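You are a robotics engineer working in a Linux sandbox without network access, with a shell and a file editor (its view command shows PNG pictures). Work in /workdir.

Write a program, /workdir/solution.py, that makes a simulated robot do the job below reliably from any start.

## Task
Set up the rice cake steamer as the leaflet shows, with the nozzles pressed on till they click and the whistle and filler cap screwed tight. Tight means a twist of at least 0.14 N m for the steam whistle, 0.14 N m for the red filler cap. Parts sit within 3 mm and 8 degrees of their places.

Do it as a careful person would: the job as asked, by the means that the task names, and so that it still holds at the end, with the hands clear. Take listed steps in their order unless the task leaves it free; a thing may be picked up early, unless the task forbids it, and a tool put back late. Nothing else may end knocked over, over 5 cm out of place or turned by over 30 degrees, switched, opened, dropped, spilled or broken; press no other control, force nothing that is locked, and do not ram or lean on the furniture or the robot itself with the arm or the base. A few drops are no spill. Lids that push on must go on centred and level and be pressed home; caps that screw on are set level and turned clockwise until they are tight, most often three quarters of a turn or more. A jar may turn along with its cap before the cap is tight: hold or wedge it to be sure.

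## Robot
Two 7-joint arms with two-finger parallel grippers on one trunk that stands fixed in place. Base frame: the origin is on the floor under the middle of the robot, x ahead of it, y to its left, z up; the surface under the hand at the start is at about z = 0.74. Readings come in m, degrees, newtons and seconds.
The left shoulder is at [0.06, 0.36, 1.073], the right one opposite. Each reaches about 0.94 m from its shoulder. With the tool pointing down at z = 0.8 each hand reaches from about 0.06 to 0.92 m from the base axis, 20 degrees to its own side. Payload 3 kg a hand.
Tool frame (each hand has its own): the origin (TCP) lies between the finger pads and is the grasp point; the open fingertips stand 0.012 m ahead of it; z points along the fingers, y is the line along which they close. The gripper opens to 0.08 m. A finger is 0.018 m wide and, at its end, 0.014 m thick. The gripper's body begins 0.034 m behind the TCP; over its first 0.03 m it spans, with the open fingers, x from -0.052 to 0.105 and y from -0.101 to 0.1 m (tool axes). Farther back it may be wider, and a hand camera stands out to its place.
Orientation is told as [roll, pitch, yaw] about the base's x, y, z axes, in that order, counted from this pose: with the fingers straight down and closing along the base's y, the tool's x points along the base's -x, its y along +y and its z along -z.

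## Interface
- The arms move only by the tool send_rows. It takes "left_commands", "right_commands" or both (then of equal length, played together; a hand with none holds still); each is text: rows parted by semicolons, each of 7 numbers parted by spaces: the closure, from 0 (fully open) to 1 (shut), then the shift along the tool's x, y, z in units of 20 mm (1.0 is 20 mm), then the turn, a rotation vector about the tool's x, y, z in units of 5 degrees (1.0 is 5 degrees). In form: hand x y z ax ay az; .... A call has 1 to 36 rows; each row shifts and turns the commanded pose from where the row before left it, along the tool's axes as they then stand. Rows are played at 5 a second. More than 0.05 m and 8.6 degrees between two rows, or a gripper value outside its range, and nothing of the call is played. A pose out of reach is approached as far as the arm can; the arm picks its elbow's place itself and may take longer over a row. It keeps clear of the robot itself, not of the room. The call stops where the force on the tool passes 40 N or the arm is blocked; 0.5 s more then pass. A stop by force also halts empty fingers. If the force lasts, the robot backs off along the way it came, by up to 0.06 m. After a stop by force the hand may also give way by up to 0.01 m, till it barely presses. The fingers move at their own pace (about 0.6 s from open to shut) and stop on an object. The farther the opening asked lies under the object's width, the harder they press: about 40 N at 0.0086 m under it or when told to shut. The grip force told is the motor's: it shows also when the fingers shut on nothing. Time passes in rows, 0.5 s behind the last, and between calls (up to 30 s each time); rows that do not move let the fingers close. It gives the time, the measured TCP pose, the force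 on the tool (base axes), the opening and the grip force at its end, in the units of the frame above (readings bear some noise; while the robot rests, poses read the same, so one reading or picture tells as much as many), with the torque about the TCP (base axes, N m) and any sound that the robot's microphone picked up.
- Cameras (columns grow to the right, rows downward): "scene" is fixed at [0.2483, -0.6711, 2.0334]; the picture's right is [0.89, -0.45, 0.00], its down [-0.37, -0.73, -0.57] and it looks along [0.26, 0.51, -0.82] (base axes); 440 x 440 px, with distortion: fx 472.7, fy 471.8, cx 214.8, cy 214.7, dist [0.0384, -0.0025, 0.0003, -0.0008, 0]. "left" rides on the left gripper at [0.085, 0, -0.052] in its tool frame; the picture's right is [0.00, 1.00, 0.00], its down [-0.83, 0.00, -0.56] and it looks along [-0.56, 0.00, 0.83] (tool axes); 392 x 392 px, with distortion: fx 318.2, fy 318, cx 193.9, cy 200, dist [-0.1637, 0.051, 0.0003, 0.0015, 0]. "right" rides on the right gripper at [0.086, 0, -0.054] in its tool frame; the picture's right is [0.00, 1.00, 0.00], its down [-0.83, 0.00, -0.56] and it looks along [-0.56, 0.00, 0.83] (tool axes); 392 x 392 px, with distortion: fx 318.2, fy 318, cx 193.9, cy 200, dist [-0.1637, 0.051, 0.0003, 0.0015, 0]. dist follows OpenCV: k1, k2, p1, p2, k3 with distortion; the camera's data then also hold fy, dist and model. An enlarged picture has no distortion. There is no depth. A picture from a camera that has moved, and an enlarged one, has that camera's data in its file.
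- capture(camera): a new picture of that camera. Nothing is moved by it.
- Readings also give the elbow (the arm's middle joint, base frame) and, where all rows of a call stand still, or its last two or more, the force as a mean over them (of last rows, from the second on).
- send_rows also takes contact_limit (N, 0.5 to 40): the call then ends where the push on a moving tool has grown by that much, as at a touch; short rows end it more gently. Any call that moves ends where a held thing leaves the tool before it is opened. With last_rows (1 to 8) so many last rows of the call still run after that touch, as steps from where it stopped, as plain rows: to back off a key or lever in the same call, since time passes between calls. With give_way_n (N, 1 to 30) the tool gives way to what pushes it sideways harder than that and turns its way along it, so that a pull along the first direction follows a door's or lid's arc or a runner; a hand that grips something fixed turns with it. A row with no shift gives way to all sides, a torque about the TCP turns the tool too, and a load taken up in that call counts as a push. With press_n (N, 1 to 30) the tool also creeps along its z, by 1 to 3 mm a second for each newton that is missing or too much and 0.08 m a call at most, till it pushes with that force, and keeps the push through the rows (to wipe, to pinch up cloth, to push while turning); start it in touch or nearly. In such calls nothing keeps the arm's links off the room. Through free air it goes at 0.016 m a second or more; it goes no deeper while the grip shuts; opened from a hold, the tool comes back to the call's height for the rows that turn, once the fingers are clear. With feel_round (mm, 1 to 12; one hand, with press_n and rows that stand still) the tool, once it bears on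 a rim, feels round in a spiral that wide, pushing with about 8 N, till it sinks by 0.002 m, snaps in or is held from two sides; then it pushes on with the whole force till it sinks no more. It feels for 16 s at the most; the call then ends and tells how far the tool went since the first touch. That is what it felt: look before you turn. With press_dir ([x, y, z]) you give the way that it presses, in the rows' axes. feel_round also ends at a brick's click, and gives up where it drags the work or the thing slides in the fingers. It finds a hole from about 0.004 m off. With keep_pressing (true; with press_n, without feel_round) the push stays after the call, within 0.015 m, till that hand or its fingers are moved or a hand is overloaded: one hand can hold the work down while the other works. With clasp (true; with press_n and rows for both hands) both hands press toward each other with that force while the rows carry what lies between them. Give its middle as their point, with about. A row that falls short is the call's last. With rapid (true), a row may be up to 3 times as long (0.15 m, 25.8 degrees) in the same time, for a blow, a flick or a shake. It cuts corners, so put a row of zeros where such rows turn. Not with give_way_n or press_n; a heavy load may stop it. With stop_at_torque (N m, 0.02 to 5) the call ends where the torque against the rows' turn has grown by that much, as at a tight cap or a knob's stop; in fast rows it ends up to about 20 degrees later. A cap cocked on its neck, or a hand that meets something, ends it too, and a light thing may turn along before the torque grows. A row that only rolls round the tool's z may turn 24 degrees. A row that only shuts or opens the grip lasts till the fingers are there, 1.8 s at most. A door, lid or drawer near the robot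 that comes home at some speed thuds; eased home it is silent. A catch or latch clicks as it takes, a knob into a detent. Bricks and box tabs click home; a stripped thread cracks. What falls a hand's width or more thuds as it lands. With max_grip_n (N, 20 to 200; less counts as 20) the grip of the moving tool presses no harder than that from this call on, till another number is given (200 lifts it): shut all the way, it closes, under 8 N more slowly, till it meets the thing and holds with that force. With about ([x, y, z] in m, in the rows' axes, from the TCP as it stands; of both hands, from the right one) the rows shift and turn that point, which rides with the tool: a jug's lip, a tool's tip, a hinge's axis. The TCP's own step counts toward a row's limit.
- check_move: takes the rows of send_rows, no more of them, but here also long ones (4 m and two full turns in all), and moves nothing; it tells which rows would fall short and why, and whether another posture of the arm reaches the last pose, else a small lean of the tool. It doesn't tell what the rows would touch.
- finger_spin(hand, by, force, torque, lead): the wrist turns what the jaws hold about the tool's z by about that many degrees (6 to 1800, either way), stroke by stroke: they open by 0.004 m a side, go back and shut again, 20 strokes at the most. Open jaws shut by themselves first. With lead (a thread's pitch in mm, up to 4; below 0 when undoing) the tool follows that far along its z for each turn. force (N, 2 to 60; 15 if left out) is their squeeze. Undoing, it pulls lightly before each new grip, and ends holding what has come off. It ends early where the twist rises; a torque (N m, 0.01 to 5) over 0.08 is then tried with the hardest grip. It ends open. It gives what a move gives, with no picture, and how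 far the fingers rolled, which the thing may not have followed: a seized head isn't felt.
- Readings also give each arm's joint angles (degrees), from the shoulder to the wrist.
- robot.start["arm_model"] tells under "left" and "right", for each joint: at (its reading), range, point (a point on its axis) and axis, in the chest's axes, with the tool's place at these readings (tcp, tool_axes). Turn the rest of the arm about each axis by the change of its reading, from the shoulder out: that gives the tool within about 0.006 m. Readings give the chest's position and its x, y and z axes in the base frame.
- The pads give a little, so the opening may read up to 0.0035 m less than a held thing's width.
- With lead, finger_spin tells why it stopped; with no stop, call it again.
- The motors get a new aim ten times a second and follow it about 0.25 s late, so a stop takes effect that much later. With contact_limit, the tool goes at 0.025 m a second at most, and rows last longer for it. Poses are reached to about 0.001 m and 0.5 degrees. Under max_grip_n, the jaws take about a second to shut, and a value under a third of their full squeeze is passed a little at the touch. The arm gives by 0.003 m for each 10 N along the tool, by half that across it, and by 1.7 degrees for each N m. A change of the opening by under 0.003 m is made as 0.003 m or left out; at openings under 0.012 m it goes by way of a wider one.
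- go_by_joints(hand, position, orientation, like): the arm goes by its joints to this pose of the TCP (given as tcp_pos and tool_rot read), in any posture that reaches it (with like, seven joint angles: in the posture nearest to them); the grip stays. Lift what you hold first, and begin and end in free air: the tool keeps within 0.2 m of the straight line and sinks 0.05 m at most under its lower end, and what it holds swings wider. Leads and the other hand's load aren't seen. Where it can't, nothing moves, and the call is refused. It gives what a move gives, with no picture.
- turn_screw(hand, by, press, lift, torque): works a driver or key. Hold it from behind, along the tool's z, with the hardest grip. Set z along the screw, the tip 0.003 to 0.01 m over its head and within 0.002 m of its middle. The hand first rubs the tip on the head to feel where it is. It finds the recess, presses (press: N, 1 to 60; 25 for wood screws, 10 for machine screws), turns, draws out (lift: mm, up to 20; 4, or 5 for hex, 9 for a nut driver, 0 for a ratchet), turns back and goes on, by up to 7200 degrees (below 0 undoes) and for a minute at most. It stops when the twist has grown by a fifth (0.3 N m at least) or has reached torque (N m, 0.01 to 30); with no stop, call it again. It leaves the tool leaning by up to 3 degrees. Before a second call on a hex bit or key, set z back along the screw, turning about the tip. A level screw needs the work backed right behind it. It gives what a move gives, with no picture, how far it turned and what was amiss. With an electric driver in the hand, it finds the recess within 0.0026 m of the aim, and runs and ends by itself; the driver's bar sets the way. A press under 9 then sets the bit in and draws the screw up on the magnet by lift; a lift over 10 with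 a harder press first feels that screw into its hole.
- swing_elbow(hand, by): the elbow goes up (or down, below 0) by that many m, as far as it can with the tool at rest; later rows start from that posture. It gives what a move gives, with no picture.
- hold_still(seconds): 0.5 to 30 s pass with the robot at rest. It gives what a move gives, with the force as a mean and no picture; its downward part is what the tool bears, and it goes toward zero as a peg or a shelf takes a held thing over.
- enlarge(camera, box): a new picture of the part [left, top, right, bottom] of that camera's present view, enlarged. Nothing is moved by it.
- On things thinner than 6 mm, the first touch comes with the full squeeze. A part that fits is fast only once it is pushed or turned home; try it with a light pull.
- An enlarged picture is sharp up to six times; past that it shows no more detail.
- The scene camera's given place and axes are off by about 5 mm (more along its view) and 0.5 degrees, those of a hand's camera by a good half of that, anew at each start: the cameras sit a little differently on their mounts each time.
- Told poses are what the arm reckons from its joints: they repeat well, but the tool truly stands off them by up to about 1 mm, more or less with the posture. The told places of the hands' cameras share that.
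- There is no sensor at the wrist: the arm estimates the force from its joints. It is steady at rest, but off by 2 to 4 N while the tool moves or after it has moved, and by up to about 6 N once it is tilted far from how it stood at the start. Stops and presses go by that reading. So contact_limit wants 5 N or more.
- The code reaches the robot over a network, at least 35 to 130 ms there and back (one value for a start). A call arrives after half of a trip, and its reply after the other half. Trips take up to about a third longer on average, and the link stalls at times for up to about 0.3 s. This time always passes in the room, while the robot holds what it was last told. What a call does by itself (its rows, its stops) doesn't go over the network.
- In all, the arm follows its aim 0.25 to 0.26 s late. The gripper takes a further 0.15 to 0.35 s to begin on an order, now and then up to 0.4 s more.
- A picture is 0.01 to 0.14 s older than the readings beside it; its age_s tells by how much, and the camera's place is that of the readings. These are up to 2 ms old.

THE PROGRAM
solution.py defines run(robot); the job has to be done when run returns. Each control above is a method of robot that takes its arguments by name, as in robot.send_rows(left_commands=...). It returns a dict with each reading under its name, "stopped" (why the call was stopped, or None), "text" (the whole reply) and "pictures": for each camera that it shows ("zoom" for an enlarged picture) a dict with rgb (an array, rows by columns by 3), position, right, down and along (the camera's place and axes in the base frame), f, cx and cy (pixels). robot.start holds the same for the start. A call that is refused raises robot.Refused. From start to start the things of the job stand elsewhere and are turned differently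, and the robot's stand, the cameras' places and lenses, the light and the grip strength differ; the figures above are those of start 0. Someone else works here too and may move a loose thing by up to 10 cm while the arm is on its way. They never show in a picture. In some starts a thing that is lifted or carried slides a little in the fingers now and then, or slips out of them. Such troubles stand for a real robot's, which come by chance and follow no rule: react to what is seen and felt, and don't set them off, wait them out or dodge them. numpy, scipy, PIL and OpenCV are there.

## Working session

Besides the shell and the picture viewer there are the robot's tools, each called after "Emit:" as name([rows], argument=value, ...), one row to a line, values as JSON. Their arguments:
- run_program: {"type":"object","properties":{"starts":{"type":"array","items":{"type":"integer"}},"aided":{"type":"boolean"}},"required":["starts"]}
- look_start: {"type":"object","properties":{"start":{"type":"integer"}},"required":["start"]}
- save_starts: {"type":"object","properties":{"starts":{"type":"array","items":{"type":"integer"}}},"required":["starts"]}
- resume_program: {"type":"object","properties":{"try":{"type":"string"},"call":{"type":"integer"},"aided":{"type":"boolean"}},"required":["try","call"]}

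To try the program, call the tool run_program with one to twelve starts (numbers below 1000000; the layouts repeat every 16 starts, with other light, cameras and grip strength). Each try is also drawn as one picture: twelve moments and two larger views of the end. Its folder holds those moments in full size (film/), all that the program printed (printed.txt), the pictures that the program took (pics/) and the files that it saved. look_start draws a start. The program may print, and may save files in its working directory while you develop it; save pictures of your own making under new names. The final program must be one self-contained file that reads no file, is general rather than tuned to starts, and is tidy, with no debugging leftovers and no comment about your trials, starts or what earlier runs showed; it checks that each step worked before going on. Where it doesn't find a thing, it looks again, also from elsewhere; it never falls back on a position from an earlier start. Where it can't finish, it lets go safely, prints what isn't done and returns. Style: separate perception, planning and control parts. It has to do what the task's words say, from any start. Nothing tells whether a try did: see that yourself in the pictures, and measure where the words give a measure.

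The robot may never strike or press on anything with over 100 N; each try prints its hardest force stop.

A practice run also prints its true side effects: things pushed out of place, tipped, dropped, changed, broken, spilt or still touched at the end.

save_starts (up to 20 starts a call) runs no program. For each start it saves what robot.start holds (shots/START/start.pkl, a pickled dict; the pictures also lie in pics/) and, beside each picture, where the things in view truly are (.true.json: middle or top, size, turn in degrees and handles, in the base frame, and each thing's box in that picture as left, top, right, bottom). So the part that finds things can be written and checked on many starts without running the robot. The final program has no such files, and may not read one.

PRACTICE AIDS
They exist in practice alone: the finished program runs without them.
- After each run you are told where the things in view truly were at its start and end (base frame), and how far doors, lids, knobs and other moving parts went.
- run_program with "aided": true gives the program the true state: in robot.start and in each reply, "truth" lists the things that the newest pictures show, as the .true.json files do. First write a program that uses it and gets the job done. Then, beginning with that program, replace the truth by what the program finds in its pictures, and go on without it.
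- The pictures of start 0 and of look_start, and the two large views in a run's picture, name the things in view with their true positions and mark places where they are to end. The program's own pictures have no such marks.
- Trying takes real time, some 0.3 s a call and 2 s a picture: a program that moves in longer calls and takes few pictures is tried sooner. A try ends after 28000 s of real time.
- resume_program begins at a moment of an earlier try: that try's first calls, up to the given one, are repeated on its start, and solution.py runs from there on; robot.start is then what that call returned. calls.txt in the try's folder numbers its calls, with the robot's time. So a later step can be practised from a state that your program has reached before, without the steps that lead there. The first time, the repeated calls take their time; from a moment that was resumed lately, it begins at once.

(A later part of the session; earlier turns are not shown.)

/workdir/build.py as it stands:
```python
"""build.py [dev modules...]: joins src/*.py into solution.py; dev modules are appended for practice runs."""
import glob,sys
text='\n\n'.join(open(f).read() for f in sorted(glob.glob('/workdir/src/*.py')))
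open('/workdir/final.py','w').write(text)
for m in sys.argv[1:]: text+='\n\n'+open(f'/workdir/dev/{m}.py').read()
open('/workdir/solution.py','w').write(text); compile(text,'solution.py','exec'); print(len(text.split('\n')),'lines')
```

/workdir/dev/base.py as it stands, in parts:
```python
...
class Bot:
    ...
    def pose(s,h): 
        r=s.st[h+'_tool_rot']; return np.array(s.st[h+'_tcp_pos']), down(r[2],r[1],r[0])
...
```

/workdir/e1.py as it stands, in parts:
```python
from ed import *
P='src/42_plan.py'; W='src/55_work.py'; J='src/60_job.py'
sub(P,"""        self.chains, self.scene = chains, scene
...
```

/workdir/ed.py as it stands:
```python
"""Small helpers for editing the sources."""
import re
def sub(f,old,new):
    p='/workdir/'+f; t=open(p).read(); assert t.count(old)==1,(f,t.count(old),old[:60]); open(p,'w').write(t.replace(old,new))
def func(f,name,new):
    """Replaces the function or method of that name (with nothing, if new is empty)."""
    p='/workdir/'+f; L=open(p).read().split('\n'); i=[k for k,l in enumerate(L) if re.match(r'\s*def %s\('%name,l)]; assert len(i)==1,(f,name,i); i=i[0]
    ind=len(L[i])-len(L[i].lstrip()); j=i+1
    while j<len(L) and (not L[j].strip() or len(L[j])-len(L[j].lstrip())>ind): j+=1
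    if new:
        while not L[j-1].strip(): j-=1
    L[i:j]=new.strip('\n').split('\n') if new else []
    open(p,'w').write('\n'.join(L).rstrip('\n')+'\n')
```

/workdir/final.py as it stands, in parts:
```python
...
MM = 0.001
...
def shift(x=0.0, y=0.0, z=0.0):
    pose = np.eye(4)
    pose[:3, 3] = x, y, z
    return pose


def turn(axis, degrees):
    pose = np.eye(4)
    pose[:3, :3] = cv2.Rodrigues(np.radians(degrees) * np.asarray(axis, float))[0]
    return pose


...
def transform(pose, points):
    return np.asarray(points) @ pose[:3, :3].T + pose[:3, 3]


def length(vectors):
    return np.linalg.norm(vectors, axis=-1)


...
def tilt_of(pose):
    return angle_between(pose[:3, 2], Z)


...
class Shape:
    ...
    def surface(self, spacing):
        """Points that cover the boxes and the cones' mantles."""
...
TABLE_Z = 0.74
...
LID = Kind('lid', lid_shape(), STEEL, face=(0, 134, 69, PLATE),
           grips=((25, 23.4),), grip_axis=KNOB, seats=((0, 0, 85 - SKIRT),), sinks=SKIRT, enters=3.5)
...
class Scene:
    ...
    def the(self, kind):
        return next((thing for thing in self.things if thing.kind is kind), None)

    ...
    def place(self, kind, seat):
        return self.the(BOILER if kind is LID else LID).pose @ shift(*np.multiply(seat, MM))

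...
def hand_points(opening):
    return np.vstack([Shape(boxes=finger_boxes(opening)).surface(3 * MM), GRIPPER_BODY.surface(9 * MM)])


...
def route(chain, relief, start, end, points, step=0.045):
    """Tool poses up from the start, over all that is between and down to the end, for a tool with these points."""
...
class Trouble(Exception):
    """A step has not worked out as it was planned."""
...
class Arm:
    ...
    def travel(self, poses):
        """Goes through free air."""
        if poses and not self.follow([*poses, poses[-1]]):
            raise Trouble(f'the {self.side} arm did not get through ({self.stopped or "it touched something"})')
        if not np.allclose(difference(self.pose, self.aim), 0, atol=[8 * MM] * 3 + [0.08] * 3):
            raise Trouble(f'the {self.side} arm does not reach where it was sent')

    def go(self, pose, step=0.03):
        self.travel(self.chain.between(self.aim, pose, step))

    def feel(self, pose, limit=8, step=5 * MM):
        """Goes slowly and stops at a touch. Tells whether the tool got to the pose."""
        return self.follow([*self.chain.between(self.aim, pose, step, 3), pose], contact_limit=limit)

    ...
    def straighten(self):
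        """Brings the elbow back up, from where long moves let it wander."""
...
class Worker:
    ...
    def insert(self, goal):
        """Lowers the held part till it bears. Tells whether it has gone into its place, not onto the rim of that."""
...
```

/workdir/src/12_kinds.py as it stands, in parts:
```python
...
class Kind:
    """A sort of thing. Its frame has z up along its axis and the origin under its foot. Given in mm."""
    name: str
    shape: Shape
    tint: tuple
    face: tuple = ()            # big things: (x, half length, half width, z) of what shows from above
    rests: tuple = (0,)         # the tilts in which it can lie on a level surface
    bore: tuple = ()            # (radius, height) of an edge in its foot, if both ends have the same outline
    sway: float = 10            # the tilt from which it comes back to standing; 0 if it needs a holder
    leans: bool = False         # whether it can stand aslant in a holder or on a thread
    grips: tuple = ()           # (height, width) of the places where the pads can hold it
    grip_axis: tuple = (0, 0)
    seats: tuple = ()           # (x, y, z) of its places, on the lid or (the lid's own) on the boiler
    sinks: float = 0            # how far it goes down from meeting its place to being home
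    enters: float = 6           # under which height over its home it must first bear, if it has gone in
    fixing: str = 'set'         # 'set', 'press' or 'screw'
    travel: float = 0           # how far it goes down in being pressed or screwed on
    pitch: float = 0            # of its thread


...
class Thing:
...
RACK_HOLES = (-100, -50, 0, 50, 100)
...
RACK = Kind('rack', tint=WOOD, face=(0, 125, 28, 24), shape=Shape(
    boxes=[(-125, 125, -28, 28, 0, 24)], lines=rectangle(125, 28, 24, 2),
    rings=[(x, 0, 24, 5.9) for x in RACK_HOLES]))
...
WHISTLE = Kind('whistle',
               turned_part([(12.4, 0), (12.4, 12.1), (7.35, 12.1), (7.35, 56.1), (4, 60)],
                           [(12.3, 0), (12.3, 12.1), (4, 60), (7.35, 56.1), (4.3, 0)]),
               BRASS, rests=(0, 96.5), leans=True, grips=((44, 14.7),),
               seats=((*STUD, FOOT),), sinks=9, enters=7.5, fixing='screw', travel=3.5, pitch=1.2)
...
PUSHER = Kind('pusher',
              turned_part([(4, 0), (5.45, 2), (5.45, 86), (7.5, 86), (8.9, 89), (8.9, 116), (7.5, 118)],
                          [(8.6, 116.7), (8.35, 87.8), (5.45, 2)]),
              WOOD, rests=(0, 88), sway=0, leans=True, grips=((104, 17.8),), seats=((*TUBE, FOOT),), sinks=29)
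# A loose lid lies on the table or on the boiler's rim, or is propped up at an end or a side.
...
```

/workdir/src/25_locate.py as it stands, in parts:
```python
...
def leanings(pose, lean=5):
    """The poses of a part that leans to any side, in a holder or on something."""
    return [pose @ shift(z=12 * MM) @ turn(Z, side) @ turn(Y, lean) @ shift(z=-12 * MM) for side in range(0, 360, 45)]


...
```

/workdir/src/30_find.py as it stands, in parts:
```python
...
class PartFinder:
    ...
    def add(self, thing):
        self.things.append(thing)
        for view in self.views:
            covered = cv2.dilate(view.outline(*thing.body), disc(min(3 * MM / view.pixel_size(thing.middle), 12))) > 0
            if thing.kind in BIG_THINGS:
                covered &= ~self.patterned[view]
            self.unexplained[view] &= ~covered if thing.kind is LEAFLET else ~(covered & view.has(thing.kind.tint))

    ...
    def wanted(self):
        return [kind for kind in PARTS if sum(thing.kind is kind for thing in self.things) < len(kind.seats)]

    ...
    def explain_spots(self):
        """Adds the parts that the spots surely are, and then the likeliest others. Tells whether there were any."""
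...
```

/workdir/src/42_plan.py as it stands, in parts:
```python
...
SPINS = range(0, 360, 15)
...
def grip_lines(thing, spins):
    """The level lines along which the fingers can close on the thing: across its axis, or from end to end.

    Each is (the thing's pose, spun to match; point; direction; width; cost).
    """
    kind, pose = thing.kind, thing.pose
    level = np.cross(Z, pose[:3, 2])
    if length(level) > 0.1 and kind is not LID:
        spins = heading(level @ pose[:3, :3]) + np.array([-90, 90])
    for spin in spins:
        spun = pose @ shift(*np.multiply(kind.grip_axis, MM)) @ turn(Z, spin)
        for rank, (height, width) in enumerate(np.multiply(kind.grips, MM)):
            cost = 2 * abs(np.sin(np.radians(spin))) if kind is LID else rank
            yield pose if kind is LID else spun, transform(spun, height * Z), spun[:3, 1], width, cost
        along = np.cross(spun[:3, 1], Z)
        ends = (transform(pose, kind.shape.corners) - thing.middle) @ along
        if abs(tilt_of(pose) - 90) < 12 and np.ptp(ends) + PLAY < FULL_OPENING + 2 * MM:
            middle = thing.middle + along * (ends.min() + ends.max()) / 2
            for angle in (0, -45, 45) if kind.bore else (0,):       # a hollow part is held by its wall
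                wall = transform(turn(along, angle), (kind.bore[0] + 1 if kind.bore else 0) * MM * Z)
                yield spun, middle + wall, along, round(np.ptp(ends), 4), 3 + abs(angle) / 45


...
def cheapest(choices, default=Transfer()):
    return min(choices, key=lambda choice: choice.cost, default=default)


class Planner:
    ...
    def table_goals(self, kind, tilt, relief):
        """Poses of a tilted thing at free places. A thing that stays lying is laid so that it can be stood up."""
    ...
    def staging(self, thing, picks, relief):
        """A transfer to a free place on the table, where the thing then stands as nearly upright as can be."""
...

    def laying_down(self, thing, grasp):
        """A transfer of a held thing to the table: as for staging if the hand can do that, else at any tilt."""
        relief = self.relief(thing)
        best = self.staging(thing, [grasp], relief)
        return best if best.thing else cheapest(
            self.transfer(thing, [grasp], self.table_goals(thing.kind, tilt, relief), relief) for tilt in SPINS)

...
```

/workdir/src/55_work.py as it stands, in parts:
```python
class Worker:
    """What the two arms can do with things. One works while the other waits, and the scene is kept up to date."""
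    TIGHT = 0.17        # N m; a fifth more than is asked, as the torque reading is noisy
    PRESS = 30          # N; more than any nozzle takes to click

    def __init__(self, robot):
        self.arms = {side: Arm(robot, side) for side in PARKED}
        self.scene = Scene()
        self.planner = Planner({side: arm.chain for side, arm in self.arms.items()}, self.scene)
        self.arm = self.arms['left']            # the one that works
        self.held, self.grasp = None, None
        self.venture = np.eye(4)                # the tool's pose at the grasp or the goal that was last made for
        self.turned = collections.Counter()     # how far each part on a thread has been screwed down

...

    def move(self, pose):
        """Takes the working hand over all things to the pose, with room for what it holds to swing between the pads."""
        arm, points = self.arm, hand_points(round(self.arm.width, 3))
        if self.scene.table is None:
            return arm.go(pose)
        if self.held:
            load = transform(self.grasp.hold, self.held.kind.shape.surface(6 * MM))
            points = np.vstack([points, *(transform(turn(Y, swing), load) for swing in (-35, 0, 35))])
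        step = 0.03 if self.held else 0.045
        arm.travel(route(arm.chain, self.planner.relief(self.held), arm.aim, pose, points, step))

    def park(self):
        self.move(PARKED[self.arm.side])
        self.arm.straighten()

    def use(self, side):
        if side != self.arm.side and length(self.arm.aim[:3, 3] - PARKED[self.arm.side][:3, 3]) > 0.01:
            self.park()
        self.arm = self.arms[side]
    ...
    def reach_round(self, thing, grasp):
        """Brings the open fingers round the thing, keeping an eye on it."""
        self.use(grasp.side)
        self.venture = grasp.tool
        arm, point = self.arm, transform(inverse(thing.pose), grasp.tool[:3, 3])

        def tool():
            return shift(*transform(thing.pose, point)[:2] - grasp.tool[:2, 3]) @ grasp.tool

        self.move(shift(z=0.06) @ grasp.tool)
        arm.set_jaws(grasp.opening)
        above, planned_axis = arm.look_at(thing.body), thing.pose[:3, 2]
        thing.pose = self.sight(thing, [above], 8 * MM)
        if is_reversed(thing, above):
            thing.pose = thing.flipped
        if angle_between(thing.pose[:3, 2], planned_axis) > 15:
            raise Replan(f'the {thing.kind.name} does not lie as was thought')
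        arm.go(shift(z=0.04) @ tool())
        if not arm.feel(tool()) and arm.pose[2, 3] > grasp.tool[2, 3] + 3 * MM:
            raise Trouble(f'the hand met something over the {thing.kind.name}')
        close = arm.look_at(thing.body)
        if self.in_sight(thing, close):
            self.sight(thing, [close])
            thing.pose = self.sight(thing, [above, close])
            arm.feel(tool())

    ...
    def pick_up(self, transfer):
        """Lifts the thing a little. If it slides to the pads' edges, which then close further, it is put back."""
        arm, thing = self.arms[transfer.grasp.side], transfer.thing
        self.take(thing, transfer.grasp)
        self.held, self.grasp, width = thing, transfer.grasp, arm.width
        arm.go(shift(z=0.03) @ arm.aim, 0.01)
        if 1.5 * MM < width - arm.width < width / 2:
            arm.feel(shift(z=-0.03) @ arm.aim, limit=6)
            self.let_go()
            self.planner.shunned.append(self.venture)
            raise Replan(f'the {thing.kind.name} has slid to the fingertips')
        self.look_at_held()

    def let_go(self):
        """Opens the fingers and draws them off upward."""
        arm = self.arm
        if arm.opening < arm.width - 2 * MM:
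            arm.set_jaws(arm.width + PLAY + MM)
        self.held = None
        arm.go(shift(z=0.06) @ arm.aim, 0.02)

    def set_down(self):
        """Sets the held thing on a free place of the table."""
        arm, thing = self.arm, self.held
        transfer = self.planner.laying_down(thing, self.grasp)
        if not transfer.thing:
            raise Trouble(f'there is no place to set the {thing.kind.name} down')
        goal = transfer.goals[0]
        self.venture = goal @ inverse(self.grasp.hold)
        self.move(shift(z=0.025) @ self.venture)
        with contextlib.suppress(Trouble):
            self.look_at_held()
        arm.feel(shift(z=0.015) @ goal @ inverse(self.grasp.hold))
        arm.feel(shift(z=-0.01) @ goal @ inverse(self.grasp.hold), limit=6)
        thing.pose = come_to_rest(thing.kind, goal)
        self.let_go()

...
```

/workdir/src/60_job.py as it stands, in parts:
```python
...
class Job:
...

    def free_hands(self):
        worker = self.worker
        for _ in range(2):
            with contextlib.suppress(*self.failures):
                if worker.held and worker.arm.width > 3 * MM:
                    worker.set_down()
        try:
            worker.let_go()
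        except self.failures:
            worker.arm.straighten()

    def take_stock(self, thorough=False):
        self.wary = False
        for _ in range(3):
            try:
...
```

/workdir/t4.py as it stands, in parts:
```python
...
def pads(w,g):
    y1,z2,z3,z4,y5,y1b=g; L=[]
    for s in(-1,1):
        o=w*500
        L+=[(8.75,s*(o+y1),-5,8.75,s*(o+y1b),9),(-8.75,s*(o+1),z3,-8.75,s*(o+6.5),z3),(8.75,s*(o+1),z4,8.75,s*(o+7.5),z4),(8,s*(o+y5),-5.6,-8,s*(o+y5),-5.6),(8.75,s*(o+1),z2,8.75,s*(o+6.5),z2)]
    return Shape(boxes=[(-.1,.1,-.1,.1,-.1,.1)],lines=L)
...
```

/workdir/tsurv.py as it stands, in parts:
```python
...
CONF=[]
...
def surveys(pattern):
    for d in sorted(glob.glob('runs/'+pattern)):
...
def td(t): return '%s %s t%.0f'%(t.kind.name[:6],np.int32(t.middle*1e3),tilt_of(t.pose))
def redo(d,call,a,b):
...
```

```bash
cd /workdir && python3 - <<'E'
from ed import *
func('src/55_work.py','move','''
    def move(self, pose):
        """Takes the working hand over all things to the pose, with room for what it holds to swing between the pads.

        As loose things may have been moved unseen, it feels its way down once it is among them.
        """
        arm, points = self.arm, hand_points(round(self.arm.width, 3))
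        if self.scene.table is None:
            return arm.go(pose)
        if self.held:
            load = transform(self.grasp.hold, self.held.kind.shape.surface(6 * MM))
            points = np.vstack([points, *(transform(turn(Y, swing), load) for swing in (-35, 0, 35))])
        depth = max(TABLE_Z + self.HEADROOM - transform(pose, points)[:, 2].min(), 0)
        step = 0.03 if self.held else 0.045
        arm.travel(route(arm.chain, self.planner.relief(self.held), arm.aim, shift(z=depth) @ pose, points, step))
        if depth and not arm.feel(pose, limit=10):
            raise Trouble(f'the {arm.side} hand met something on its way down')
''')
sub('src/55_work.py','''    PRESS = 30          # N; more than any nozzle takes to click
''','''    PRESS = 30          # N; more than any nozzle takes to click
    HEADROOM = 0.1      # more than the height of any loose thing
''')
sub('src/55_work.py','''        self.held, self.grasp = None, None
''','''        self.held, self.grasp = None, None
        self.source = None                      # the pose from which the held thing was taken
''')
sub('src/55_work.py','''        arm.go(shift(z=0.04) @ tool())
        if not arm.feel(tool()) and arm.pose[2, 3] > grasp.tool[2, 3] + 3 * MM:
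''','''        arrived = arm.feel(shift(z=0.04) @ tool()) and arm.feel(tool())
        if not arrived and arm.pose[2, 3] > grasp.tool[2, 3] + 3 * MM:
''')
sub('src/55_work.py','''        self.held, self.grasp, width = thing, transfer.grasp, arm.width
''','''        self.held, self.grasp, self.source, width = thing, transfer.grasp, thing.pose, arm.width
''')
sub('src/55_work.py','''    def set_down(self):
        """Sets the held thing on a free place of the table."""
        arm, thing = self.arm, self.held
        transfer = self.planner.laying_down(thing, self.grasp)
''','''    def put_away(self):
        """Gets rid of the held thing. The lid needs so much room that it goes back to where it lay, if it lay flat."""
        flat = tilt_of(self.source) < 3 and self.source[2, 3] < TABLE_Z + 4 * MM
        self.set_down([self.source] if flat and self.held.kind is LID else [])

    def set_down(self, goals=()):
        """Sets the held thing on the table: in one of these poses if it can, else at a free place."""
        arm, thing = self.arm, self.held
        transfer = self.planner.laying_down(thing, self.grasp, goals)
''')
func('src/42_plan.py','laying_down','''
    def laying_down(self, thing, grasp, goals):
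        """A transfer of a held thing to the table: to one of the goals, else as for staging, else at any tilt."""
        relief = self.relief(thing)
        best = self.transfer(thing, [grasp], goals, relief)
        best = best if best.thing else self.staging(thing, [grasp], relief)
        return best if best.thing else cheapest(
            self.transfer(thing, [grasp], self.table_goals(thing.kind, tilt, relief), relief) for tilt in SPINS)
''')
sub('src/42_plan.py','if length(level) > 0.1 and kind is not LID:','if length(level) > (0.25 if kind is LID else 0.1):')
func('src/60_job.py','free_hands','''
    def free_hands(self):
        worker = self.worker
        for get_rid in worker.put_away, worker.set_down, worker.set_down:
            try:
                if worker.held and worker.arm.width > 3 * MM:
                    get_rid()
            except self.failures:
                self.planner.shunned.append(worker.venture)
        try:
            worker.let_go()
        except self.failures:
            worker.arm.straighten()
''')
E
cat src/30_find.py src/25_locate.py
```

```text
def bodies(things, *left_out):
    return [thing.body for thing in things if thing not in left_out]


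def overlaps(part, things):
    """Whether the part's core lies inside one of the things, so that it can't be true."""
    core = part.kind.shape.middle + 0.4 * (part.kind.shape.corners - part.kind.shape.middle)
    return any(shape.distance(transform(inverse(pose) @ part.pose, core)).min() < 0 for shape, pose in bodies(things))


def find_table(views):
    """The outline of the green table top."""
    points = []
    for view in views:
        green = cv2.morphologyEx(np.uint8(view.has(GREEN)), cv2.MORPH_OPEN, disc(4))
        for contour in cv2.findContours(green, cv2.RETR_EXTERNAL, cv2.CHAIN_APPROX_SIMPLE)[0]:
            if cv2.contourArea(contour) > 0.05 * green.size:
                points.extend(view.at_height(contour[:, 0], TABLE_Z)[:, :2])
    return cv2.convexHull(np.float32(points))[:, 0].astype(float) if points else None


def unblocked(view, others=()):
    blocked = sum(view.outline(*body) for body in [*view.blockers, *others])
    return cv2.dilate(blocked, disc(5)) == 0


def tint_map(tint, views, table, others, height, cell):
    """A grid of places over the table, and whether each has the tint: from -1 (no) over 0 (unseen) to 1 (yes)."""
    corner = table.min(0) - 0.05
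    places = corner + cell * np.stack(np.indices(np.int32((np.ptp(table, axis=0) + 0.1) / cell)), -1)
    votes = np.zeros((*places.shape[:2], 2))
    for view in views:
        pixels = view.project(np.dstack([places, np.full(places.shape[:2], height)]))
        layers = np.dstack([view.has(tint), unblocked(view, others)]).astype(np.uint8)
        tinted, free = np.moveaxis(sample(layers, pixels), 2, 0) * view.inside(pixels)
        votes += np.dstack([tinted * free, free])
    on_table = cv2.fillConvexPoly(np.zeros(places.shape[:2]), np.int32((table - corner) / cell)[:, ::-1].copy(), 1)
    return places, np.float32(on_table * (2 * votes[..., 0] - votes[..., 1]) / (votes[..., 1] + 0.01))


def big_guesses(kind, views, table, others, foot):
    """The poses, with the foot at that height, at which a big thing's top best covers a patch of its tint.

    The leaflet's patch has no end at the back, where its face rises.
    """
    cell, (ahead, half_x, half_y, top) = 4 * MM, np.multiply(kind.face, MM)
    places, patches = tint_map(kind.tint, views, table, others, foot + top, cell)
    offsets = cell * (np.stack(np.indices((121, 121)), -1) - 60)
    best, yaws = np.full(patches.shape, -1.0), np.zeros(patches.shape)
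    for yaw in range(0, 360 if kind is LEAFLET else 180, 2):
        local = offsets @ turn(Z, yaw)[:2, :2]
        beyond = (np.abs(local) - (half_x, half_y)).max(2)
        inside, around = beyond < 0, (beyond > 0) & (beyond < 14 * MM) & ((local[..., 0] < 0) | (kind is not LEAFLET))
        score = cv2.filter2D(patches, -1, inside / inside.sum() - around / around.sum(), borderType=cv2.BORDER_CONSTANT)
        yaws[score > best], best = yaw, np.maximum(best, score)
    for _ in range(3):
        peak = np.unravel_index(best.argmax(), best.shape)
        for yaw in yaws[peak], yaws[peak] + 180:
            yield shift(*places[peak], foot) @ turn(Z, yaw) @ shift(-ahead)
        best[length(places - places[peak]) < 0.06] = -1


def fit_big(kind, guess, views, others, search):
    """Fits a big thing to all the views. Its support is told view by view, as the cameras' places are a little off."""
    sway = 3 if kind is LID else 0
    fit = fit_edges(kind.shape, guess, views, freedom((9, 9, 0), (0, 0, 3)), search, others, 4 * MM)
    for slack in (8, 5, 3) if tilt_of(guess) > 1 else (3,):
        fit = fit_edges(kind.shape, fit.pose, views, freedom((3, 3, 3), (sway, sway, 1)), 0, others, slack * MM)
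    singly = [fit_edges(kind.shape, fit.pose, [view], freedom((2, 2, 1), (0, 0, 0.3)), 0, others, 3 * MM)
              for view in views]
    count = sum(each.count for each in singly)
    return Fit(fit.pose, sum(each.support * each.count for each in singly) / max(count, 200), count)


def find_big(kind, views, table, others, rests):
    """A big thing that has the height over the table and the tilt of one of the rests, or None."""
    best = Fit(None)
    for rest in rests:
        guesses = big_guesses(kind, views, table, others, TABLE_Z + rest[2, 3])
        for guess, search in itertools.product(guesses, (14 * MM, 0)):
            best = likeliest([best, fit_big(kind, guess @ shift(z=-rest[2, 3]) @ rest, views, others, search)])
            if best.support > 0.85:
                break
        if best.support > 0.75:
            break
    return Thing(kind, best.pose) if best.support > 0.55 else None


@dataclass
class Spot:
    """A patch of a view that has the tint of a part."""
    view: View
    pixel: np.ndarray
    area: float
    tints: list


class PartFinder:
    """Accounts for what the views show on the table, part by part."""

    def __init__(self, views, table, things):
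        self.views, self.things = views, []
        self.least_sureness = 0.6 - 0.0125 * len(views)     # the more views, the less a part can hide elsewhere
        self.unexplained = {view: unblocked(view) & self.over_table(view, table) for view in views}
        self.patterned = {view: self.patterns_on_lid(view, things) for view in views}
        for thing in things:
            self.add(thing)

    @staticmethod
    def over_table(view, table):
        places = view.at_height(np.stack(np.indices(view.size[::-1])[::-1], -1)[::8, ::8], TABLE_Z)[..., :2]
        inward = unit(np.roll(table, -1, 0) - table)[:, ::-1] * (-1, 1)
        inside = (places @ inward.T - np.sum(table * inward, 1)).min(2) > 15 * MM
        return cv2.resize(np.uint8(inside), tuple(view.size), interpolation=cv2.INTER_NEAREST) > 0

    @staticmethod
    def patterns_on_lid(view, things):
        """Where the lid's plain top shows edges close together: no tint tells a steel part from it."""
        patterned = np.zeros(view.size[::-1], np.uint8)
        for lid in (thing for thing in things if thing.kind is LID):
            grown = disc(min(4.5 * MM / view.pixel_size(lid.middle), 14))
            plate = cv2.erode(view.outline(Shape(boxes=LID.shape.boxes[0] / MM), lid.pose), grown)
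            posts = cv2.dilate(view.outline(Shape(LID.shape.cones / MM), lid.pose), grown)
            edges = cv2.morphologyEx(view.lab[..., 0], cv2.MORPH_GRADIENT, disc(1)) > 4
            patterned = cv2.morphologyEx(edges * plate * (1 - posts), cv2.MORPH_CLOSE, grown)
            patterned = cv2.morphologyEx(patterned, cv2.MORPH_OPEN, grown)
        return patterned > 0

    def add(self, thing):
        self.things.append(thing)
        for view in self.views:
            covered = cv2.dilate(view.outline(*thing.body), disc(min(3 * MM / view.pixel_size(thing.middle), 12))) > 0
            if thing.kind in BIG_THINGS:
                covered &= ~self.patterned[view]
            self.unexplained[view] &= ~covered if thing.kind is LEAFLET else ~(covered & view.has(thing.kind.tint))

    def spots(self, view):
        tints = {kind.tint for kind in PARTS}
        pixel = view.pixel_size(view.at_height(view.size / 2, TABLE_Z))
        odd = np.uint8(self.unexplained[view] & np.any([view.has(tint) for tint in tints], 0))
        depth = cv2.distanceTransform(cv2.morphologyEx(odd, cv2.MORPH_CLOSE, disc(1.6 * MM / pixel)), cv2.DIST_L2, 5)
        labels = cv2.connectedComponents(np.uint8(depth > 2 * MM / pixel))[1]
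        for label, box in enumerate(find_objects(labels), 1):
            patch = labels[box] == label
            if depth[box][patch].max() > 3.5 * MM / pixel:
                middle = np.mean(np.nonzero(patch), 1) + (box[0].start, box[1].start)
                present = [tint for tint in tints if view.has(tint)[box][patch].mean() > 0.2]
                yield Spot(view, middle[::-1], patch.sum() * pixel ** 2, present)

    def floors_under(self, spot):
        """The heights of the surfaces on which what shows at the spot may rest."""
        floors = [TABLE_Z]
        for thing in (thing for thing in self.things if thing.kind in (LID, RACK, CAP, NOZZLE)):
            top = transform(thing.pose, thing.kind.shape.corners)[:, 2].max()
            if thing.kind.face:
                top = thing.pose[2, 3] + thing.kind.face[3] * MM
            points = np.array([spot.view.at_height(spot.pixel, top + rise) - rise * Z for rise in (0.005, 0.04)])
            near = thing.kind.shape.distance(transform(inverse(thing.pose), points)).min() < 15 * MM
            if near and min(abs(top - floor) for floor in floors) > 8 * MM:
                floors.append(top)
        return floors

    def guesses(self, spot, upright):
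        """The upright, or else the tipped, parts whose outlines best cover the spot."""
        guesses = [guess for kind in self.wanted() if kind.tint in spot.tints
                   for floor in self.floors_under(spot) for tilt in kind.rests if (tilt == 0) == upright
                   for guess in self.best_bearings(spot, kind, shift(z=floor) @ resting(kind.shape, tilt))]
        guesses.sort(key=lambda guess: -guess[0])
        return [thing for score, thing in guesses[:8] if score > 0.4 * guesses[0][0] > 0]

    def best_bearings(self, spot, kind, rest):
        """The scores and parts for the two turns of the resting part that best cover the spot."""
        view, height = spot.view, transform(rest, kind.shape.middle)[2]
        centre = view.at_height(spot.pixel, height)
        pixel = view.pixel_size(centre)
        half, play = int(1.3 * kind.shape.radius / pixel), int((0.7 * kind.shape.radius + 8 * MM) / pixel)
        corner = np.int32(spot.pixel) - half
        tinted, free, green = self.windows(view, kind, corner - play, 2 * (half + play))
        evidence, tried = np.float32(tinted * free - 0.4 * green - 0.15), []
        for bearing in range(0, 360, 15) if 1 < tilt_of(rest) < 179 else (0,):
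            pose = shift(*centre[:2]) @ turn(Z, bearing) @ rest
            outline = np.float32(view.outline(kind.shape, pose, corner, 2 * half))
            _, score, _, place = cv2.minMaxLoc(cv2.matchTemplate(evidence, outline, cv2.TM_CCORR))
            pose = shift(*view.at_height(spot.pixel + place - play, height) - centre) @ pose
            if kind.shape.dots:
                shifts = 0.8 * MM * np.array(list(itertools.product(range(-8, 9), range(-8, 9), [0])))
                dots = dottedness(kind.shape, pose, view, shifts)
                score *= 0.3 + dots.max()
                pose = shift(*shifts[dots.argmax()]) @ pose if dots.max() > 0.6 else pose
            tried.append((score, Thing(kind, pose)))
        scores = np.array([score for score, _ in tried])
        peaks = np.flatnonzero(scores >= np.max([np.roll(scores, step) for step in (-2, -1, 1, 2)], 0))
        return [tried[i] for i in peaks[np.argsort(-scores[peaks])][:2]]

    def windows(self, view, kind, corner, size):
        """In a square of the view: the pixels of the part's tint, the unexplained ones, and the table's."""
        return [cv2.warpAffine(mask.view(np.uint8), np.c_[np.eye(2), -corner], (size, size), flags=cv2.INTER_NEAREST)
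                for mask in (view.has(kind.tint), self.unexplained[view], view.has(GREEN))]

    def likeness(self, kind, fit, view):
        """How much the view looks like the part at the fitted pose, from 0 to 1."""
        middle = transform(fit.pose, kind.shape.middle)
        pixel = view.pixel_size(middle)
        half = int((1.3 * kind.shape.radius + 5 * MM) / pixel)
        corner = np.int32(view.project(middle)) - half
        tinted, free, green = self.windows(view, kind, corner, 2 * half)
        away = cv2.distanceTransform(1 - view.outline(kind.shape, fit.pose, corner, 2 * half), cv2.DIST_L2, 3)
        inside, around = away == 0, (away > 1.5) & (away < 1.5 + 3 * MM / pixel)
        coloured = min(((tinted * free)[inside].sum() + 5) / (0.3 * free[inside].sum() + 5), 1)
        filled = (1 - green[inside].mean()) * coloured * fit.count / (fit.count + 5)
        dots = 0.55 + 0.6 * dottedness(kind.shape, fit.pose, view)[0] if kind.shape.dots else 1
        return np.sqrt(fit.support * filled) * (1 - (tinted * free)[around].mean()) * dots

    def confirm(self, guess, first):
        """Fits a part, guessed from one view, to all the views. Gives how sure that is, and the part."""
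        def fitted(pose, view, spin=0):
            """The fit that looks most like the part, as a shiny one shows edges that are none."""
            ways = freedom((4, 4, 0), (0, 0, spin))
            tries = [fit_edges(kind.shape, pose, [view], ways, search * MM, others, slack * MM)
                     for search, slack in ((6, 2), (0, 2), (0, 0.7))]
            return max(tries, key=lambda fit: self.likeness(kind, fit, view))

        kind, others = guess.kind, bodies(self.things)
        fits = {first: fitted(guess.pose, first, 10)}
        found = Thing(kind, fits[first].pose)
        if fits[first].count < 15 or self.likeness(kind, fits[first], first) < 0.35:
            return 0, found
        for view in self.views:
            if view is not first and view.shows(found.middle[None], others, 20)[0]:
                fits[view] = fitted(found.pose, view)
        normal, pull, rays = np.outer(Z, Z) / 4, np.zeros(3), []
        for view, fit in fits.items():
            ray = unit(found.middle - view.eye)
            rays.append((np.eye(3) - np.outer(ray, ray), fit.pose[:3, 3] - found.pose[:3, 3]))
            normal, pull = normal + rays[-1][0], pull + rays[-1][0] @ rays[-1][1]
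        move = np.linalg.solve(normal, pull)
        scatter = np.mean([length(across @ (offset - move)) ** 2 for across, offset in rays]) / (8 * MM) ** 2
        likeness = np.average([self.likeness(kind, fit, view) for view, fit in fits.items()],
                              weights=[fit.count for fit in fits.values()])
        if abs(move[2]) < 4 * MM:
            move = np.linalg.solve(normal[:2, :2], pull[:2])
        return likeness * np.exp(-scatter), Thing(kind, shift(*move) @ found.pose)

    def sureness(self, guess):
        """Like confirm, for a part that is expected at a place; it starts from the nearest view that shows it."""
        for view in sorted(self.views, key=lambda view: view.pixel_size(guess.middle)):
            if len(Trace(*guess.body, view, bodies(self.things)).points) >= 15:
                return self.confirm(guess, view)
        return 0, guess

    def wanted(self):
        return [kind for kind in PARTS if sum(thing.kind is kind for thing in self.things) < len(kind.seats)]

    def pusher_stands(self):
        """The poses in which the pusher may stand in the rack, or lean in the lid's tube."""
        for thing in self.things:
            if thing.kind is RACK:
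                yield from (thing.pose @ shift(x * MM, 0, 4 * MM) for x in RACK_HOLES)
            if thing.kind is LID and thing.bottom > TABLE_Z + 0.05:
                yield from leanings(thing.pose @ shift(*np.multiply(PUSHER.seats[0], MM)))

    def find(self):
        """The parts that show besides the known things."""
        known = len(self.things)
        stands = [self.sureness(Thing(PUSHER, pose)) for pose in self.pusher_stands() if PUSHER in self.wanted()]
        sureness, pusher = max(stands, key=lambda each: each[0], default=(0, None))
        if sureness > 0.7:
            self.add(pusher)
        while self.wanted() and self.explain_spots():
            pass
        return self.things[known:]

    def explain_spots(self):
        """Adds the parts that the spots surely are, and then the likeliest others. Tells whether there were any."""
        before, doubtful = len(self.things), []
        spots = [spot for view in self.views for spot in self.spots(view)]
        for spot in sorted(spots, key=lambda spot: (not spot.view.inside(spot.pixel, 40), -spot.area)):
            ray = spot.view.ray(spot.pixel)
            if any(length(np.cross(ray, thing.middle - spot.view.eye)) < 0.8 * thing.kind.shape.radius
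                   for thing in self.things[before:]):
                continue
            for guess in (guess for upright in (True, False) for guess in self.guesses(spot, upright)):
                sureness, part = self.confirm(guess, spot.view)
                if sureness > 0.8 and not overlaps(part, self.things):
                    self.add(part)
                    break
                doubtful.append((sureness + 0.04 * (tilt_of(part.pose) < 1), part))
        sure = len(self.things)
        for sureness, part in sorted(doubtful, key=lambda each: -each[0]):
            alone = all(length(part.middle - other.middle) > 0.05 for other in self.things[sure:])
            possible = part.kind in self.wanted() and not overlaps(part, self.things)
            if sureness > self.least_sureness and alone and possible:
                self.add(part)
        return len(self.things) > before
def stitched(tiles):
    """One picture out of enlarged tiles of the same view."""
    focal = tiles[0]['f']
    scales = [focal / tile['f'] for tile in tiles]
    centres = [np.array([tile['cx'], tile['cy']]) * scale for tile, scale in zip(tiles, scales)]
    centre = np.max(centres, 0)
    ends = [centre - c + np.multiply(t['rgb'].shape[1::-1], s) for t, s, c in zip(tiles, scales, centres)]
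    width, height = np.max(ends, 0).astype(int)
    rgb = np.zeros((height, width, 3), np.uint8)
    for i, (tile, scale, own) in enumerate(zip(tiles, scales, centres)):
        placing = np.c_[scale * np.eye(2), centre - own + (scale - 1) / 2]
        cv2.warpAffine(np.ascontiguousarray(tile['rgb'], np.uint8), placing, (width, height), rgb,
                       borderMode=cv2.BORDER_TRANSPARENT if i else cv2.BORDER_REPLICATE)
    return {'rgb': rgb, 'f': focal, 'cx': centre[0], 'cy': centre[1]}


def camera_mount(pictures, opening):
    """The hand camera's true pose in the tool's frame, from where it sees the finger pads."""
    pads, views = pad_edges(opening), [View(picture, NOMINAL_MOUNT) for picture in pictures]
    toward = unit(-NOMINAL_MOUNT[:3, 3])
    axes = np.c_[Y, np.cross(toward, Y), toward]
    rough = max((fit_edges(pads, shift(*toward * depth * MM), views, freedom((4, 4, 2), (0.3,) * 3, axes), 11 * MM)
                 for depth in range(-11, 12, 2)), key=lambda fit: fit.support * fit.count)
    fit = fit_edges(pads, rough.pose, views, freedom((4, 4, 4), (1, 1, 1), axes), slack=0.7 * MM)
    return inverse(fit.pose) @ NOMINAL_MOUNT if fit.support > 0.6 else None


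def leanings(pose, lean=5):
    """The poses of a part that leans to any side, in a holder or on something."""
    return [pose @ shift(z=12 * MM) @ turn(Z, side) @ turn(Y, lean) @ shift(z=-12 * MM) for side in range(0, 360, 45)]


def gap(thing, others):
    """About how far the thing is from the nearest of the (shape, pose) bodies."""
    points = transform(thing.pose, thing.kind.shape.surface(6 * MM))
    return min((shape.distance(transform(inverse(pose), points)).min() for shape, pose in others), default=np.inf)


def locate(thing, views, others, search=8 * MM):
    """Where a resting thing is. It is taken to have moved, or even to lean, only if that fits clearly better."""
    def fitted(guesses, search, tilt=0.3):
        ways = freedom((5, 5, max(tilt - 2, 1)), (tilt, tilt, 4))
        return likeliest(fit_edges(thing.kind.shape, guess, views, ways, search, others) for guess in guesses)

    best, middle, lying = fitted([thing.pose], 0), shift(*thing.middle), 10 < tilt_of(thing.pose) < 170
    if best.support < 0.93:
        swings = (0, -7, 7, -14, 14) if lying else (0,)
        moved = fitted([middle @ turn(Z, swing) @ inverse(middle) @ thing.pose for swing in swings], search)
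        best = moved if moved.support > best.support + 0.04 else best
    if best.support < 0.8 and thing.kind.leans and not lying:
        leaning = fitted([thing.pose, *leanings(thing.pose)], search, 3)
        best = leaning if leaning.support > best.support + 0.12 else best
    if best.support < 0.62 and thing.kind in PARTS and gap(Thing(thing.kind, best.pose), others) < 5 * MM:
        propped = fitted(leanings(best.pose, 12) + leanings(best.pose, 26), search, 5)
        best = propped if propped.support > max(best.support + 0.15, 0.65) else best
    return best


def is_seated(thing, view, others):
    """Whether a part that should be on its seat shows there, neither too high nor askew."""
    kind, ways = thing.kind, freedom((2, 2, 1), (1.5, 1.5, 0))
    guesses = [thing.pose] + leanings(thing.pose) * (kind is WHISTLE)
    fit = likeliest(fit_edges(kind.shape, guess, [view], ways, search, others)
                    for guess in guesses for search in (0, 3 * MM))
    aside = np.cross((fit.pose - thing.pose)[:3, 3], unit(thing.middle - view.eye))
    shows = fit.support > 0.6 and (not kind.shape.dots or dottedness(kind.shape, fit.pose, view)[0] > 0.4)
    leans = kind is PUSHER and length(transform(fit.pose - thing.pose, 2 * kind.shape.middle)[:2]) > 4 * MM
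    return shows and length(aside) < 4 * MM and tilt_of(fit.pose) < 8 and not leans


def locate_lid(level, view, others):
    """Where the lid is on the boiler: down in it, about as in this pose, or riding on its rim."""
    rough = likeliest(fit_edges(LID.shape, level @ ride, [view], freedom((5, 5, 1), (0.3, 0.3, 4)), search, others)
                      for ride in (np.eye(4), *LID_RIDES) for search in (0, 8 * MM))
    return fit_edges(LID.shape, rough.pose, [view], freedom((3, 3, 3), (3, 3, 1)), 0, others, 3 * MM)


def locate_held(thing, view, tool, others):
    """Where a held thing is. It is taken to have slid, or even swung, between the pads only if that fits better."""
    def fitted(guess, shifts=(3, 3, 1), turns=(0.5, 0.5, 0.5), search=8 * MM, slack=1.5 * MM):
        ways = freedom(shifts, turns, tool[:3, [0, 2, 1]])
        return fit_edges(thing.kind.shape, guess, [view], ways, search, others, slack)

    def worth(fit):
        return fit.support * min(fit.count / max(steady.count, 1), 1)

    steady = fitted(thing.pose, (0.5, 0.2, 0.5), search=0, slack=MM)
    slid = max((fitted(shift(z=-sunk * MM) @ thing.pose) for sunk in (0, 7, 14)), key=worth)
    angles = range(-18, 19, 2) if thing.kind is LID else (0, -4, 4, -10, 10, -18, 18)
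    swings = [turn(Y, angle) for angle in angles] + [turn(X, -7), turn(X, 7)]
    swung = max((fitted(tool @ swing @ inverse(tool) @ thing.pose, turns=(1, 3, 5)) for swing in swings), key=worth)
    return (steady, slid, swung)[np.argmax([worth(steady), worth(slid) - 0.06, worth(swung) - 0.09])]


def is_reversed(thing, view):
    """Whether the view shows that a part with two like ends lies the other way round than was thought."""
    for pose in (thing.pose, thing.flipped) if thing.kind.bore else ():
        eye = transform(inverse(pose), view.eye)
        radius, height = np.multiply(thing.kind.bore, MM)
        if 0.55 < -unit(eye)[2] <= (0.93 if height else 1):     # a sunken edge shows only from aside
            far_side = pose @ turn(Z, heading(-eye) - 70)
            arcs = np.array([circle(0, 0, height, radius + out * MM, 154)[:60] for out in np.arange(0.9, -4.1, -0.15)])
            colours = sample(view.lab, view.project(transform(far_side, arcs))).reshape(len(arcs), 10, 6, 3).mean(2)
            steps = length(colours[4:] - colours[:-4]).mean(1)
            return (steps[:9].max() > 1.6 * np.median(steps[12:]) + 1.2) != (pose is thing.pose)
    return False
```

```bash
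cd /workdir && grep -E 'SURVEY|TROUBLE|STATE.*(whistle|stock)|PLAN whistle|whistle \[[0-9]+\]' runs/031_start88/log.txt | cut -c1-170 | head -50; cat sf.py; cat tsurv.py
```

```text
STATE 0 stock cpu 0 real 0
SURVEY 1 8 missing [] changed []
STATE 172 whistle 0 cpu 27 real 369
PLAN whistle [764.8 -107.1 750.3] t96 mount right lean40 op54 c13.8/20.0
    locate whistle [29] s0.88 n237 [0.3 -0.4 -0.3](0.0 -0.0 -0.3)
    locate whistle [30] s0.88 n243 [0.3 0.1 0.6](-0.0 0.0 1.1)
    locate_held whistle [31] s0.56 n239 [3.2 -0.2 -4.2](0.4 4.2 -3.1)
    locate_held whistle [32] s0.80 n208 [6.4 -1.1 11.4](0.0 -0.5 -0.1)
    seated check_seat False whistle [33] s0.48 n157 [-5.3 -2.1 -1.1](-5.4 -6.2 90.0)
TROUBLE do the whistle does not sit where it should
STATE 204 stock cpu 44 real 488
SURVEY 34 41 missing [] changed ['whistle [662.9 129.4 837.0] t96']
    seated review False whistle [43] s0.46 n179 [-3.4 5.0 -0.0](-0.3 -9.5 -179.7)
STATE 266 whistle 0 cpu 56 real 562
    locate whistle [49] s0.31 n140 [-0.9 -0.1 -0.2](-0.0 -0.0 0.7)
PLAN whistle [662.9 129.4 837.0] t96 mount left lean25 op36 c7.9/15.3
    locate whistle [50] s0.53 n135 [-0.7 2.4 1.2](-0.0 -0.0 -2.1)
TROUBLE do the hand met something over the whistle
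STATE 278 stock cpu 77 real 615
SURVEY 51 58 missing [] changed []
    seated review False whistle [60] s0.47 n188 [-2.3 4.8 0.4](1.6 6.9 134.8)
SURVEY 51 73 missing [] changed []
    seated review False whistle [75] s0.46 n188 [-2.3 4.8 0.5](1.4 6.9 134.8)
STATE 398 whistle 0 cpu 107 real 781
    locate whistle [81] s0.51 n191 [-0.4 2.1 0.7](-0.1 -0.0 -4.0)
PLAN whistle [662.2 129.5 837.7] t97 mount right lean46 op78 c11.0/16.7
    locate whistle [82] s0.26 n219 [0.0 0.2 -0.1](-0.0 -0.0 0.7)
TROUBLE do the whistle is not where it was
STATE 410 stock cpu 130 real 847
SURVEY 83 90 missing [] changed ['whistle [667.2 106.1 857.4] t0']
    seated review False whistle [92] s0.45 n179 [-0.4 4.2 0.3](-0.4 8.6 179.8)
STATE 472 whistle 0 cpu 143 real 932
PLAN whistle [659.4 112.7 853.3] t30 mount left lean0 op24 c1.4/5.3
    locate whistle [99] s0.93 n138 [-0.6 0.8 6.2](0.4 0.5 -0.8)
    locate whistle [100] s0.91 n200 [-0.1 0.5 0.4](-0.1 -0.1 0.6)
    locate_held whistle [101] s0.98 n135 [0.4 0.1 -6.6](-0.1 0.6 -0.2)
    locate_held whistle [102] s0.96 n130 [-0.0 0.0 -0.0](0.1 -0.2 0.1)
    seated check_seat True whistle [103] s0.90 n190 [0.5 0.5 0.9](0.0 -0.4 -0.0)
    locate whistle [104] s0.95 n219 [-0.5 0.5 1.1](-0.2 -0.1 -0.1)
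    locate whistle [105] s0.93 n227 [0.1 0.2 -0.9](-0.2 -0.3 0.1)
    seated check_seat True whistle [107] s0.99 n204 [1.8 -0.8 0.7](0.4 0.3 90.0)
"""sf.py RUN views... [raw] [s=scale] [c=cols]: draws the saved views with the fits made in them to tmp/a.png"""
import sys; sys.path.insert(0,'dev')
from off import *
KK={k.name:k for k in (*BIG_THINGS,*PARTS)}
def run_dir(r): return sorted(glob.glob(f'/workdir/runs/{r}*' if '_' not in r else '/workdir/runs/%s_start%s'%tuple(r.split('_'))))[0]
def fits_of(d):
    out=[]; f=open(d+'/fits.pkl','rb')
    while True:
        try: out.append(pickle.load(f))
        except EOFError: return out
if __name__=='__main__':
    d=run_dir(sys.argv[1]); F=fits_of(d); ims=[]; opt=dict(a.split('=') for a in sys.argv if '=' in a); S=int(opt.get('s',500))
    for n in [int(a) for a in sys.argv[2:] if a.isdigit()]:
        v=view_of(f'{d}/v/{n}.pkl'); mine={(f['kind'],tuple(np.round(f['pose'][:2,3]*50))):f for f in F if n in f['views']}.values()
        ims.append(draw(v,[] if 'raw' in sys.argv else [(KK[f['kind']].shape,f['pose']) for f in mine],S/v.size[0],gamma=.8,text=str(n)))
    mont(ims,'tmp/a.png',min(len(ims),int(opt.get('c',3))))
"""tsurv.py part parts [pattern]: repeats the recorded surveys and lists what comes out differently"""
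from sf import *
import re
CONF=[]
_c=PartFinder.confirm
def confirm2(self,guess,v):
    r=_c(self,guess,v); CONF.append(r); return r
PartFinder.confirm=confirm2
def surveys(pattern):
    for d in sorted(glob.glob('runs/'+pattern)):
        call=None
        for l in open(d+'/log.txt'):
            if m:=re.match(r'STATE (\d+) stock',l): call=int(m[1])
            if (m:=re.match(r'SURVEY (\d+) (\d+)',l)) and call is not None:
                yield d,call,int(m[1]),int(m[2]); call=None
def td(t): return '%s %s t%.0f'%(t.kind.name[:6],np.int32(t.middle*1e3),tilt_of(t.pose))
def redo(d,call,a,b):
    pl,sc=load_state(d[5:8]+'_'+d.split('start')[1],call); V=[view_of(f'{d}/v/{n}.pkl') for n in range(a,b+1)]; CONF.clear(); sc.survey(V); return sc,V
def same(t,o): return t.kind is o.kind and length(t.middle-o.middle)<.005 and angle_between(t.pose[:3,2],o.pose[:3,2])<12
if __name__=='__main__':
  for d,call,a,b in list(surveys(sys.argv[3] if len(sys.argv)>3 else '01[789]*'))[int(sys.argv[1])::int(sys.argv[2])]:
    t0=time.process_time(); sc,V=redo(d,call,a,b); old=[Thing(KK[k],p) for k,p in pickle.load(open(f'{d}/v/survey_{a}.pkl','rb'))]
    sure=lambda t:max([s for s,p in CONF if p is t],default=1)
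    new=['%s s%.2f'%(td(t),sure(t)) for t in sc.things if not any(same(t,o) for o in old)]; lost=[td(o) for o in old if not any(same(t,o) for t in sc.things)]
    low=['%s s%.2f'%(td(t),sure(t)) for t in sc.things if sure(t)<.7]
    print('DIFF' if new or lost or sc.missing() else 'LOW' if low else 'same',d[5:],call,a,'%.0fs'%(time.process_time()-t0),'+',new,'-',lost,'missing',[k.name for k in sc.missing()],'low',low,flush=True)
```

```bash
cd /workdir && export OMP_NUM_THREADS=1 OPENBLAS_NUM_THREADS=1 && python3 - <<'E'
from ed import *
func('src/30_find.py','pusher_stands','''
    def stands(self, kind):
        """The poses in which a long part may lean on its seat, or the pusher stand in the rack."""
        for thing in self.things:
            if thing.kind is RACK and kind is PUSHER:
                yield from (thing.pose @ shift(x * MM, 0, 4 * MM) for x in RACK_HOLES)
            if thing.kind is LID and thing.bottom > TABLE_Z + 0.05:
                for lean in kind.leans:
                    yield from leanings(thing.pose @ shift(*np.multiply(kind.seats[0], MM)), lean)
''')
func('src/30_find.py','find','''
    def find(self):
        """The parts that show besides the known things."""
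        known = len(self.things)
        for kind in self.wanted():
            stands = [self.sureness(Thing(kind, pose)) for pose in self.stands(kind)]
            sureness, part = max(stands, key=lambda each: each[0], default=(0, None))
            if sureness > 0.7:
                self.add(part)
        while self.wanted() and self.explain_spots():
            pass
        return self.things[known:]
''')
sub('src/12_kinds.py','''    leans: bool = False         # whether it can stand aslant in a holder or on a thread''','''    leans: tuple = ()           # the tilts in which it can stand aslant in a holder or on a thread''')
sub('src/12_kinds.py','rests=(0, 96.5), leans=True,','rests=(0, 96.5), leans=(16, 28),')
sub('src/12_kinds.py','sway=0, leans=True,','sway=0, leans=(5,),')
E
grep -n 'leans' src/*.py | cut -c1-150; python3 build.py trace; cat > tmp/t88.py <<'E'
import sys; sys.path.insert(0,'/workdir')
from tsurv import *
for d,call,a,b in list(surveys('031_start88'))[1:4]:
    t0=time.process_time(); sc,V=redo(d,call,a,b)
    w=sorted([(s,p) for s,p in CONF if p.kind is WHISTLE],key=lambda x:-x[0])
    print(call,'%.0fs'%(time.process_time()-t0),td(sc.the(WHISTLE)),[('%.2f'%s,td(p)) for s,p in w[:5]])
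E
python3 tmp/t88.py
```

```text
src/12_kinds.py:11:    leans: tuple = ()           # the tilts in which it can stand aslant in a holder or on a thread
src/12_kinds.py:112:               BRASS, rests=(0, 96.5), leans=(16, 28), grips=((44, 14.7),),
src/12_kinds.py:130:              WOOD, rests=(0, 88), sway=0, leans=(5,), grips=((104, 17.8),), seats=((*TUBE, FOOT),), sinks=29)
src/25_locate.py:29:    """The poses of a part that leans to any side, in a holder or on something."""
src/25_locate.py:50:    if best.support < 0.8 and thing.kind.leans and not lying:
src/25_locate.py:67:    leans = kind is PUSHER and length(transform(fit.pose - thing.pose, 2 * kind.shape.middle)[:2]) > 4 * MM
src/25_locate.py:68:    return shows and length(aside) < 4 * MM and tilt_of(fit.pose) < 8 and not leans
src/30_find.py:260:                for lean in kind.leans:
src/42_plan.py:22:# Ever more thorough searches for a grasp. Each tries turns round the thing, leans of the hand, shifts (mm) of
src/42_plan.py:62:def grasps(thing, spins=SPINS, leans=(0,), offsets=(0,), slopes=(0,)):
src/42_plan.py:70:    for line, lean, offset in itertools.product(grip_lines(thing, spins), leans, offsets):
src/42_plan.py:212:        righting = [grasp for grasp in grasps(Thing(kind, rest), leans=(-26,)) if grasp.hold[2, 2] < 0.2]
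2326 lines
204 8s whistl [660 112 855] t28 [('0.84', 'whistl [660 112 855] t28'), ('0.58', 'whistl [662 107 856] t16'), ('0.57', 'whistl [659 106 855] t28'), ('0.57', 'whistl [666 111 856] t16'), ('0.56', 'whistl [664 110 856] t16')]
278 7s whistl [660 113 856] t28 [('0.74', 'whistl [660 113 856] t28'), ('0.60', 'whistl [659 107 856] t28'), ('0.56', 'whistl [663 110 857] t16'), ('0.54', 'whistl [665  99 857] t16'), ('0.54', 'whistl [667 115 856] t28')]
410 8s whistl [660 113 856] t28 [('0.72', 'whistl [660 113 856] t28'), ('0.60', 'whistl [659 107 856] t28'), ('0.58', 'whistl [668  98 857] t16'), ('0.56', 'whistl [663 104 857] t16'), ('0.55', 'whistl [663 110 857] t16')]
```

```bash
cd /workdir && export OMP_NUM_THREADS=1 OPENBLAS_NUM_THREADS=1 && cat dev/upto.py; nproc; free -g | head -2; grep STATE runs/031_start84/log.txt | head -4; (for i in 0 1; do timeout 500 python3 tsurv.py $i 2 '03[01]*' > tmp/ts$i.txt 2>&1 & done; wait); cat tmp/ts[01].txt | cut -d' ' -f1 | sort | uniq -c; grep -h DIFF tmp/ts[01].txt | cut -c1-200
```

```text
_ns=Job.next_step
def _next(self):
    s=_ns(self)
    if s and s[0] is KK[open('/workdir/tmp/upto.txt').read().strip()]: raise SystemExit
    return s
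Job.next_step=_next
_run=run
def run(robot):
    try: _run(robot)
    except SystemExit: pass
1
               total        used        free      shared  buff/cache   available
Mem:               3           0           3           0           0           3
STATE 0 stock cpu 0 real 0
STATE 54 lid 0 cpu 14 real 88
STATE 107 stock cpu 23 real 211
STATE 155 lid 0 cpu 205 real 445
      9 LOW
     21 same
```

```bash
cd /workdir && echo "031_start84 54" > tmp/resume.txt && echo whistle > tmp/upto.txt && python3 build.py trace upto && awk 'length>120' src/*.py
```

```text
2338 lines
```

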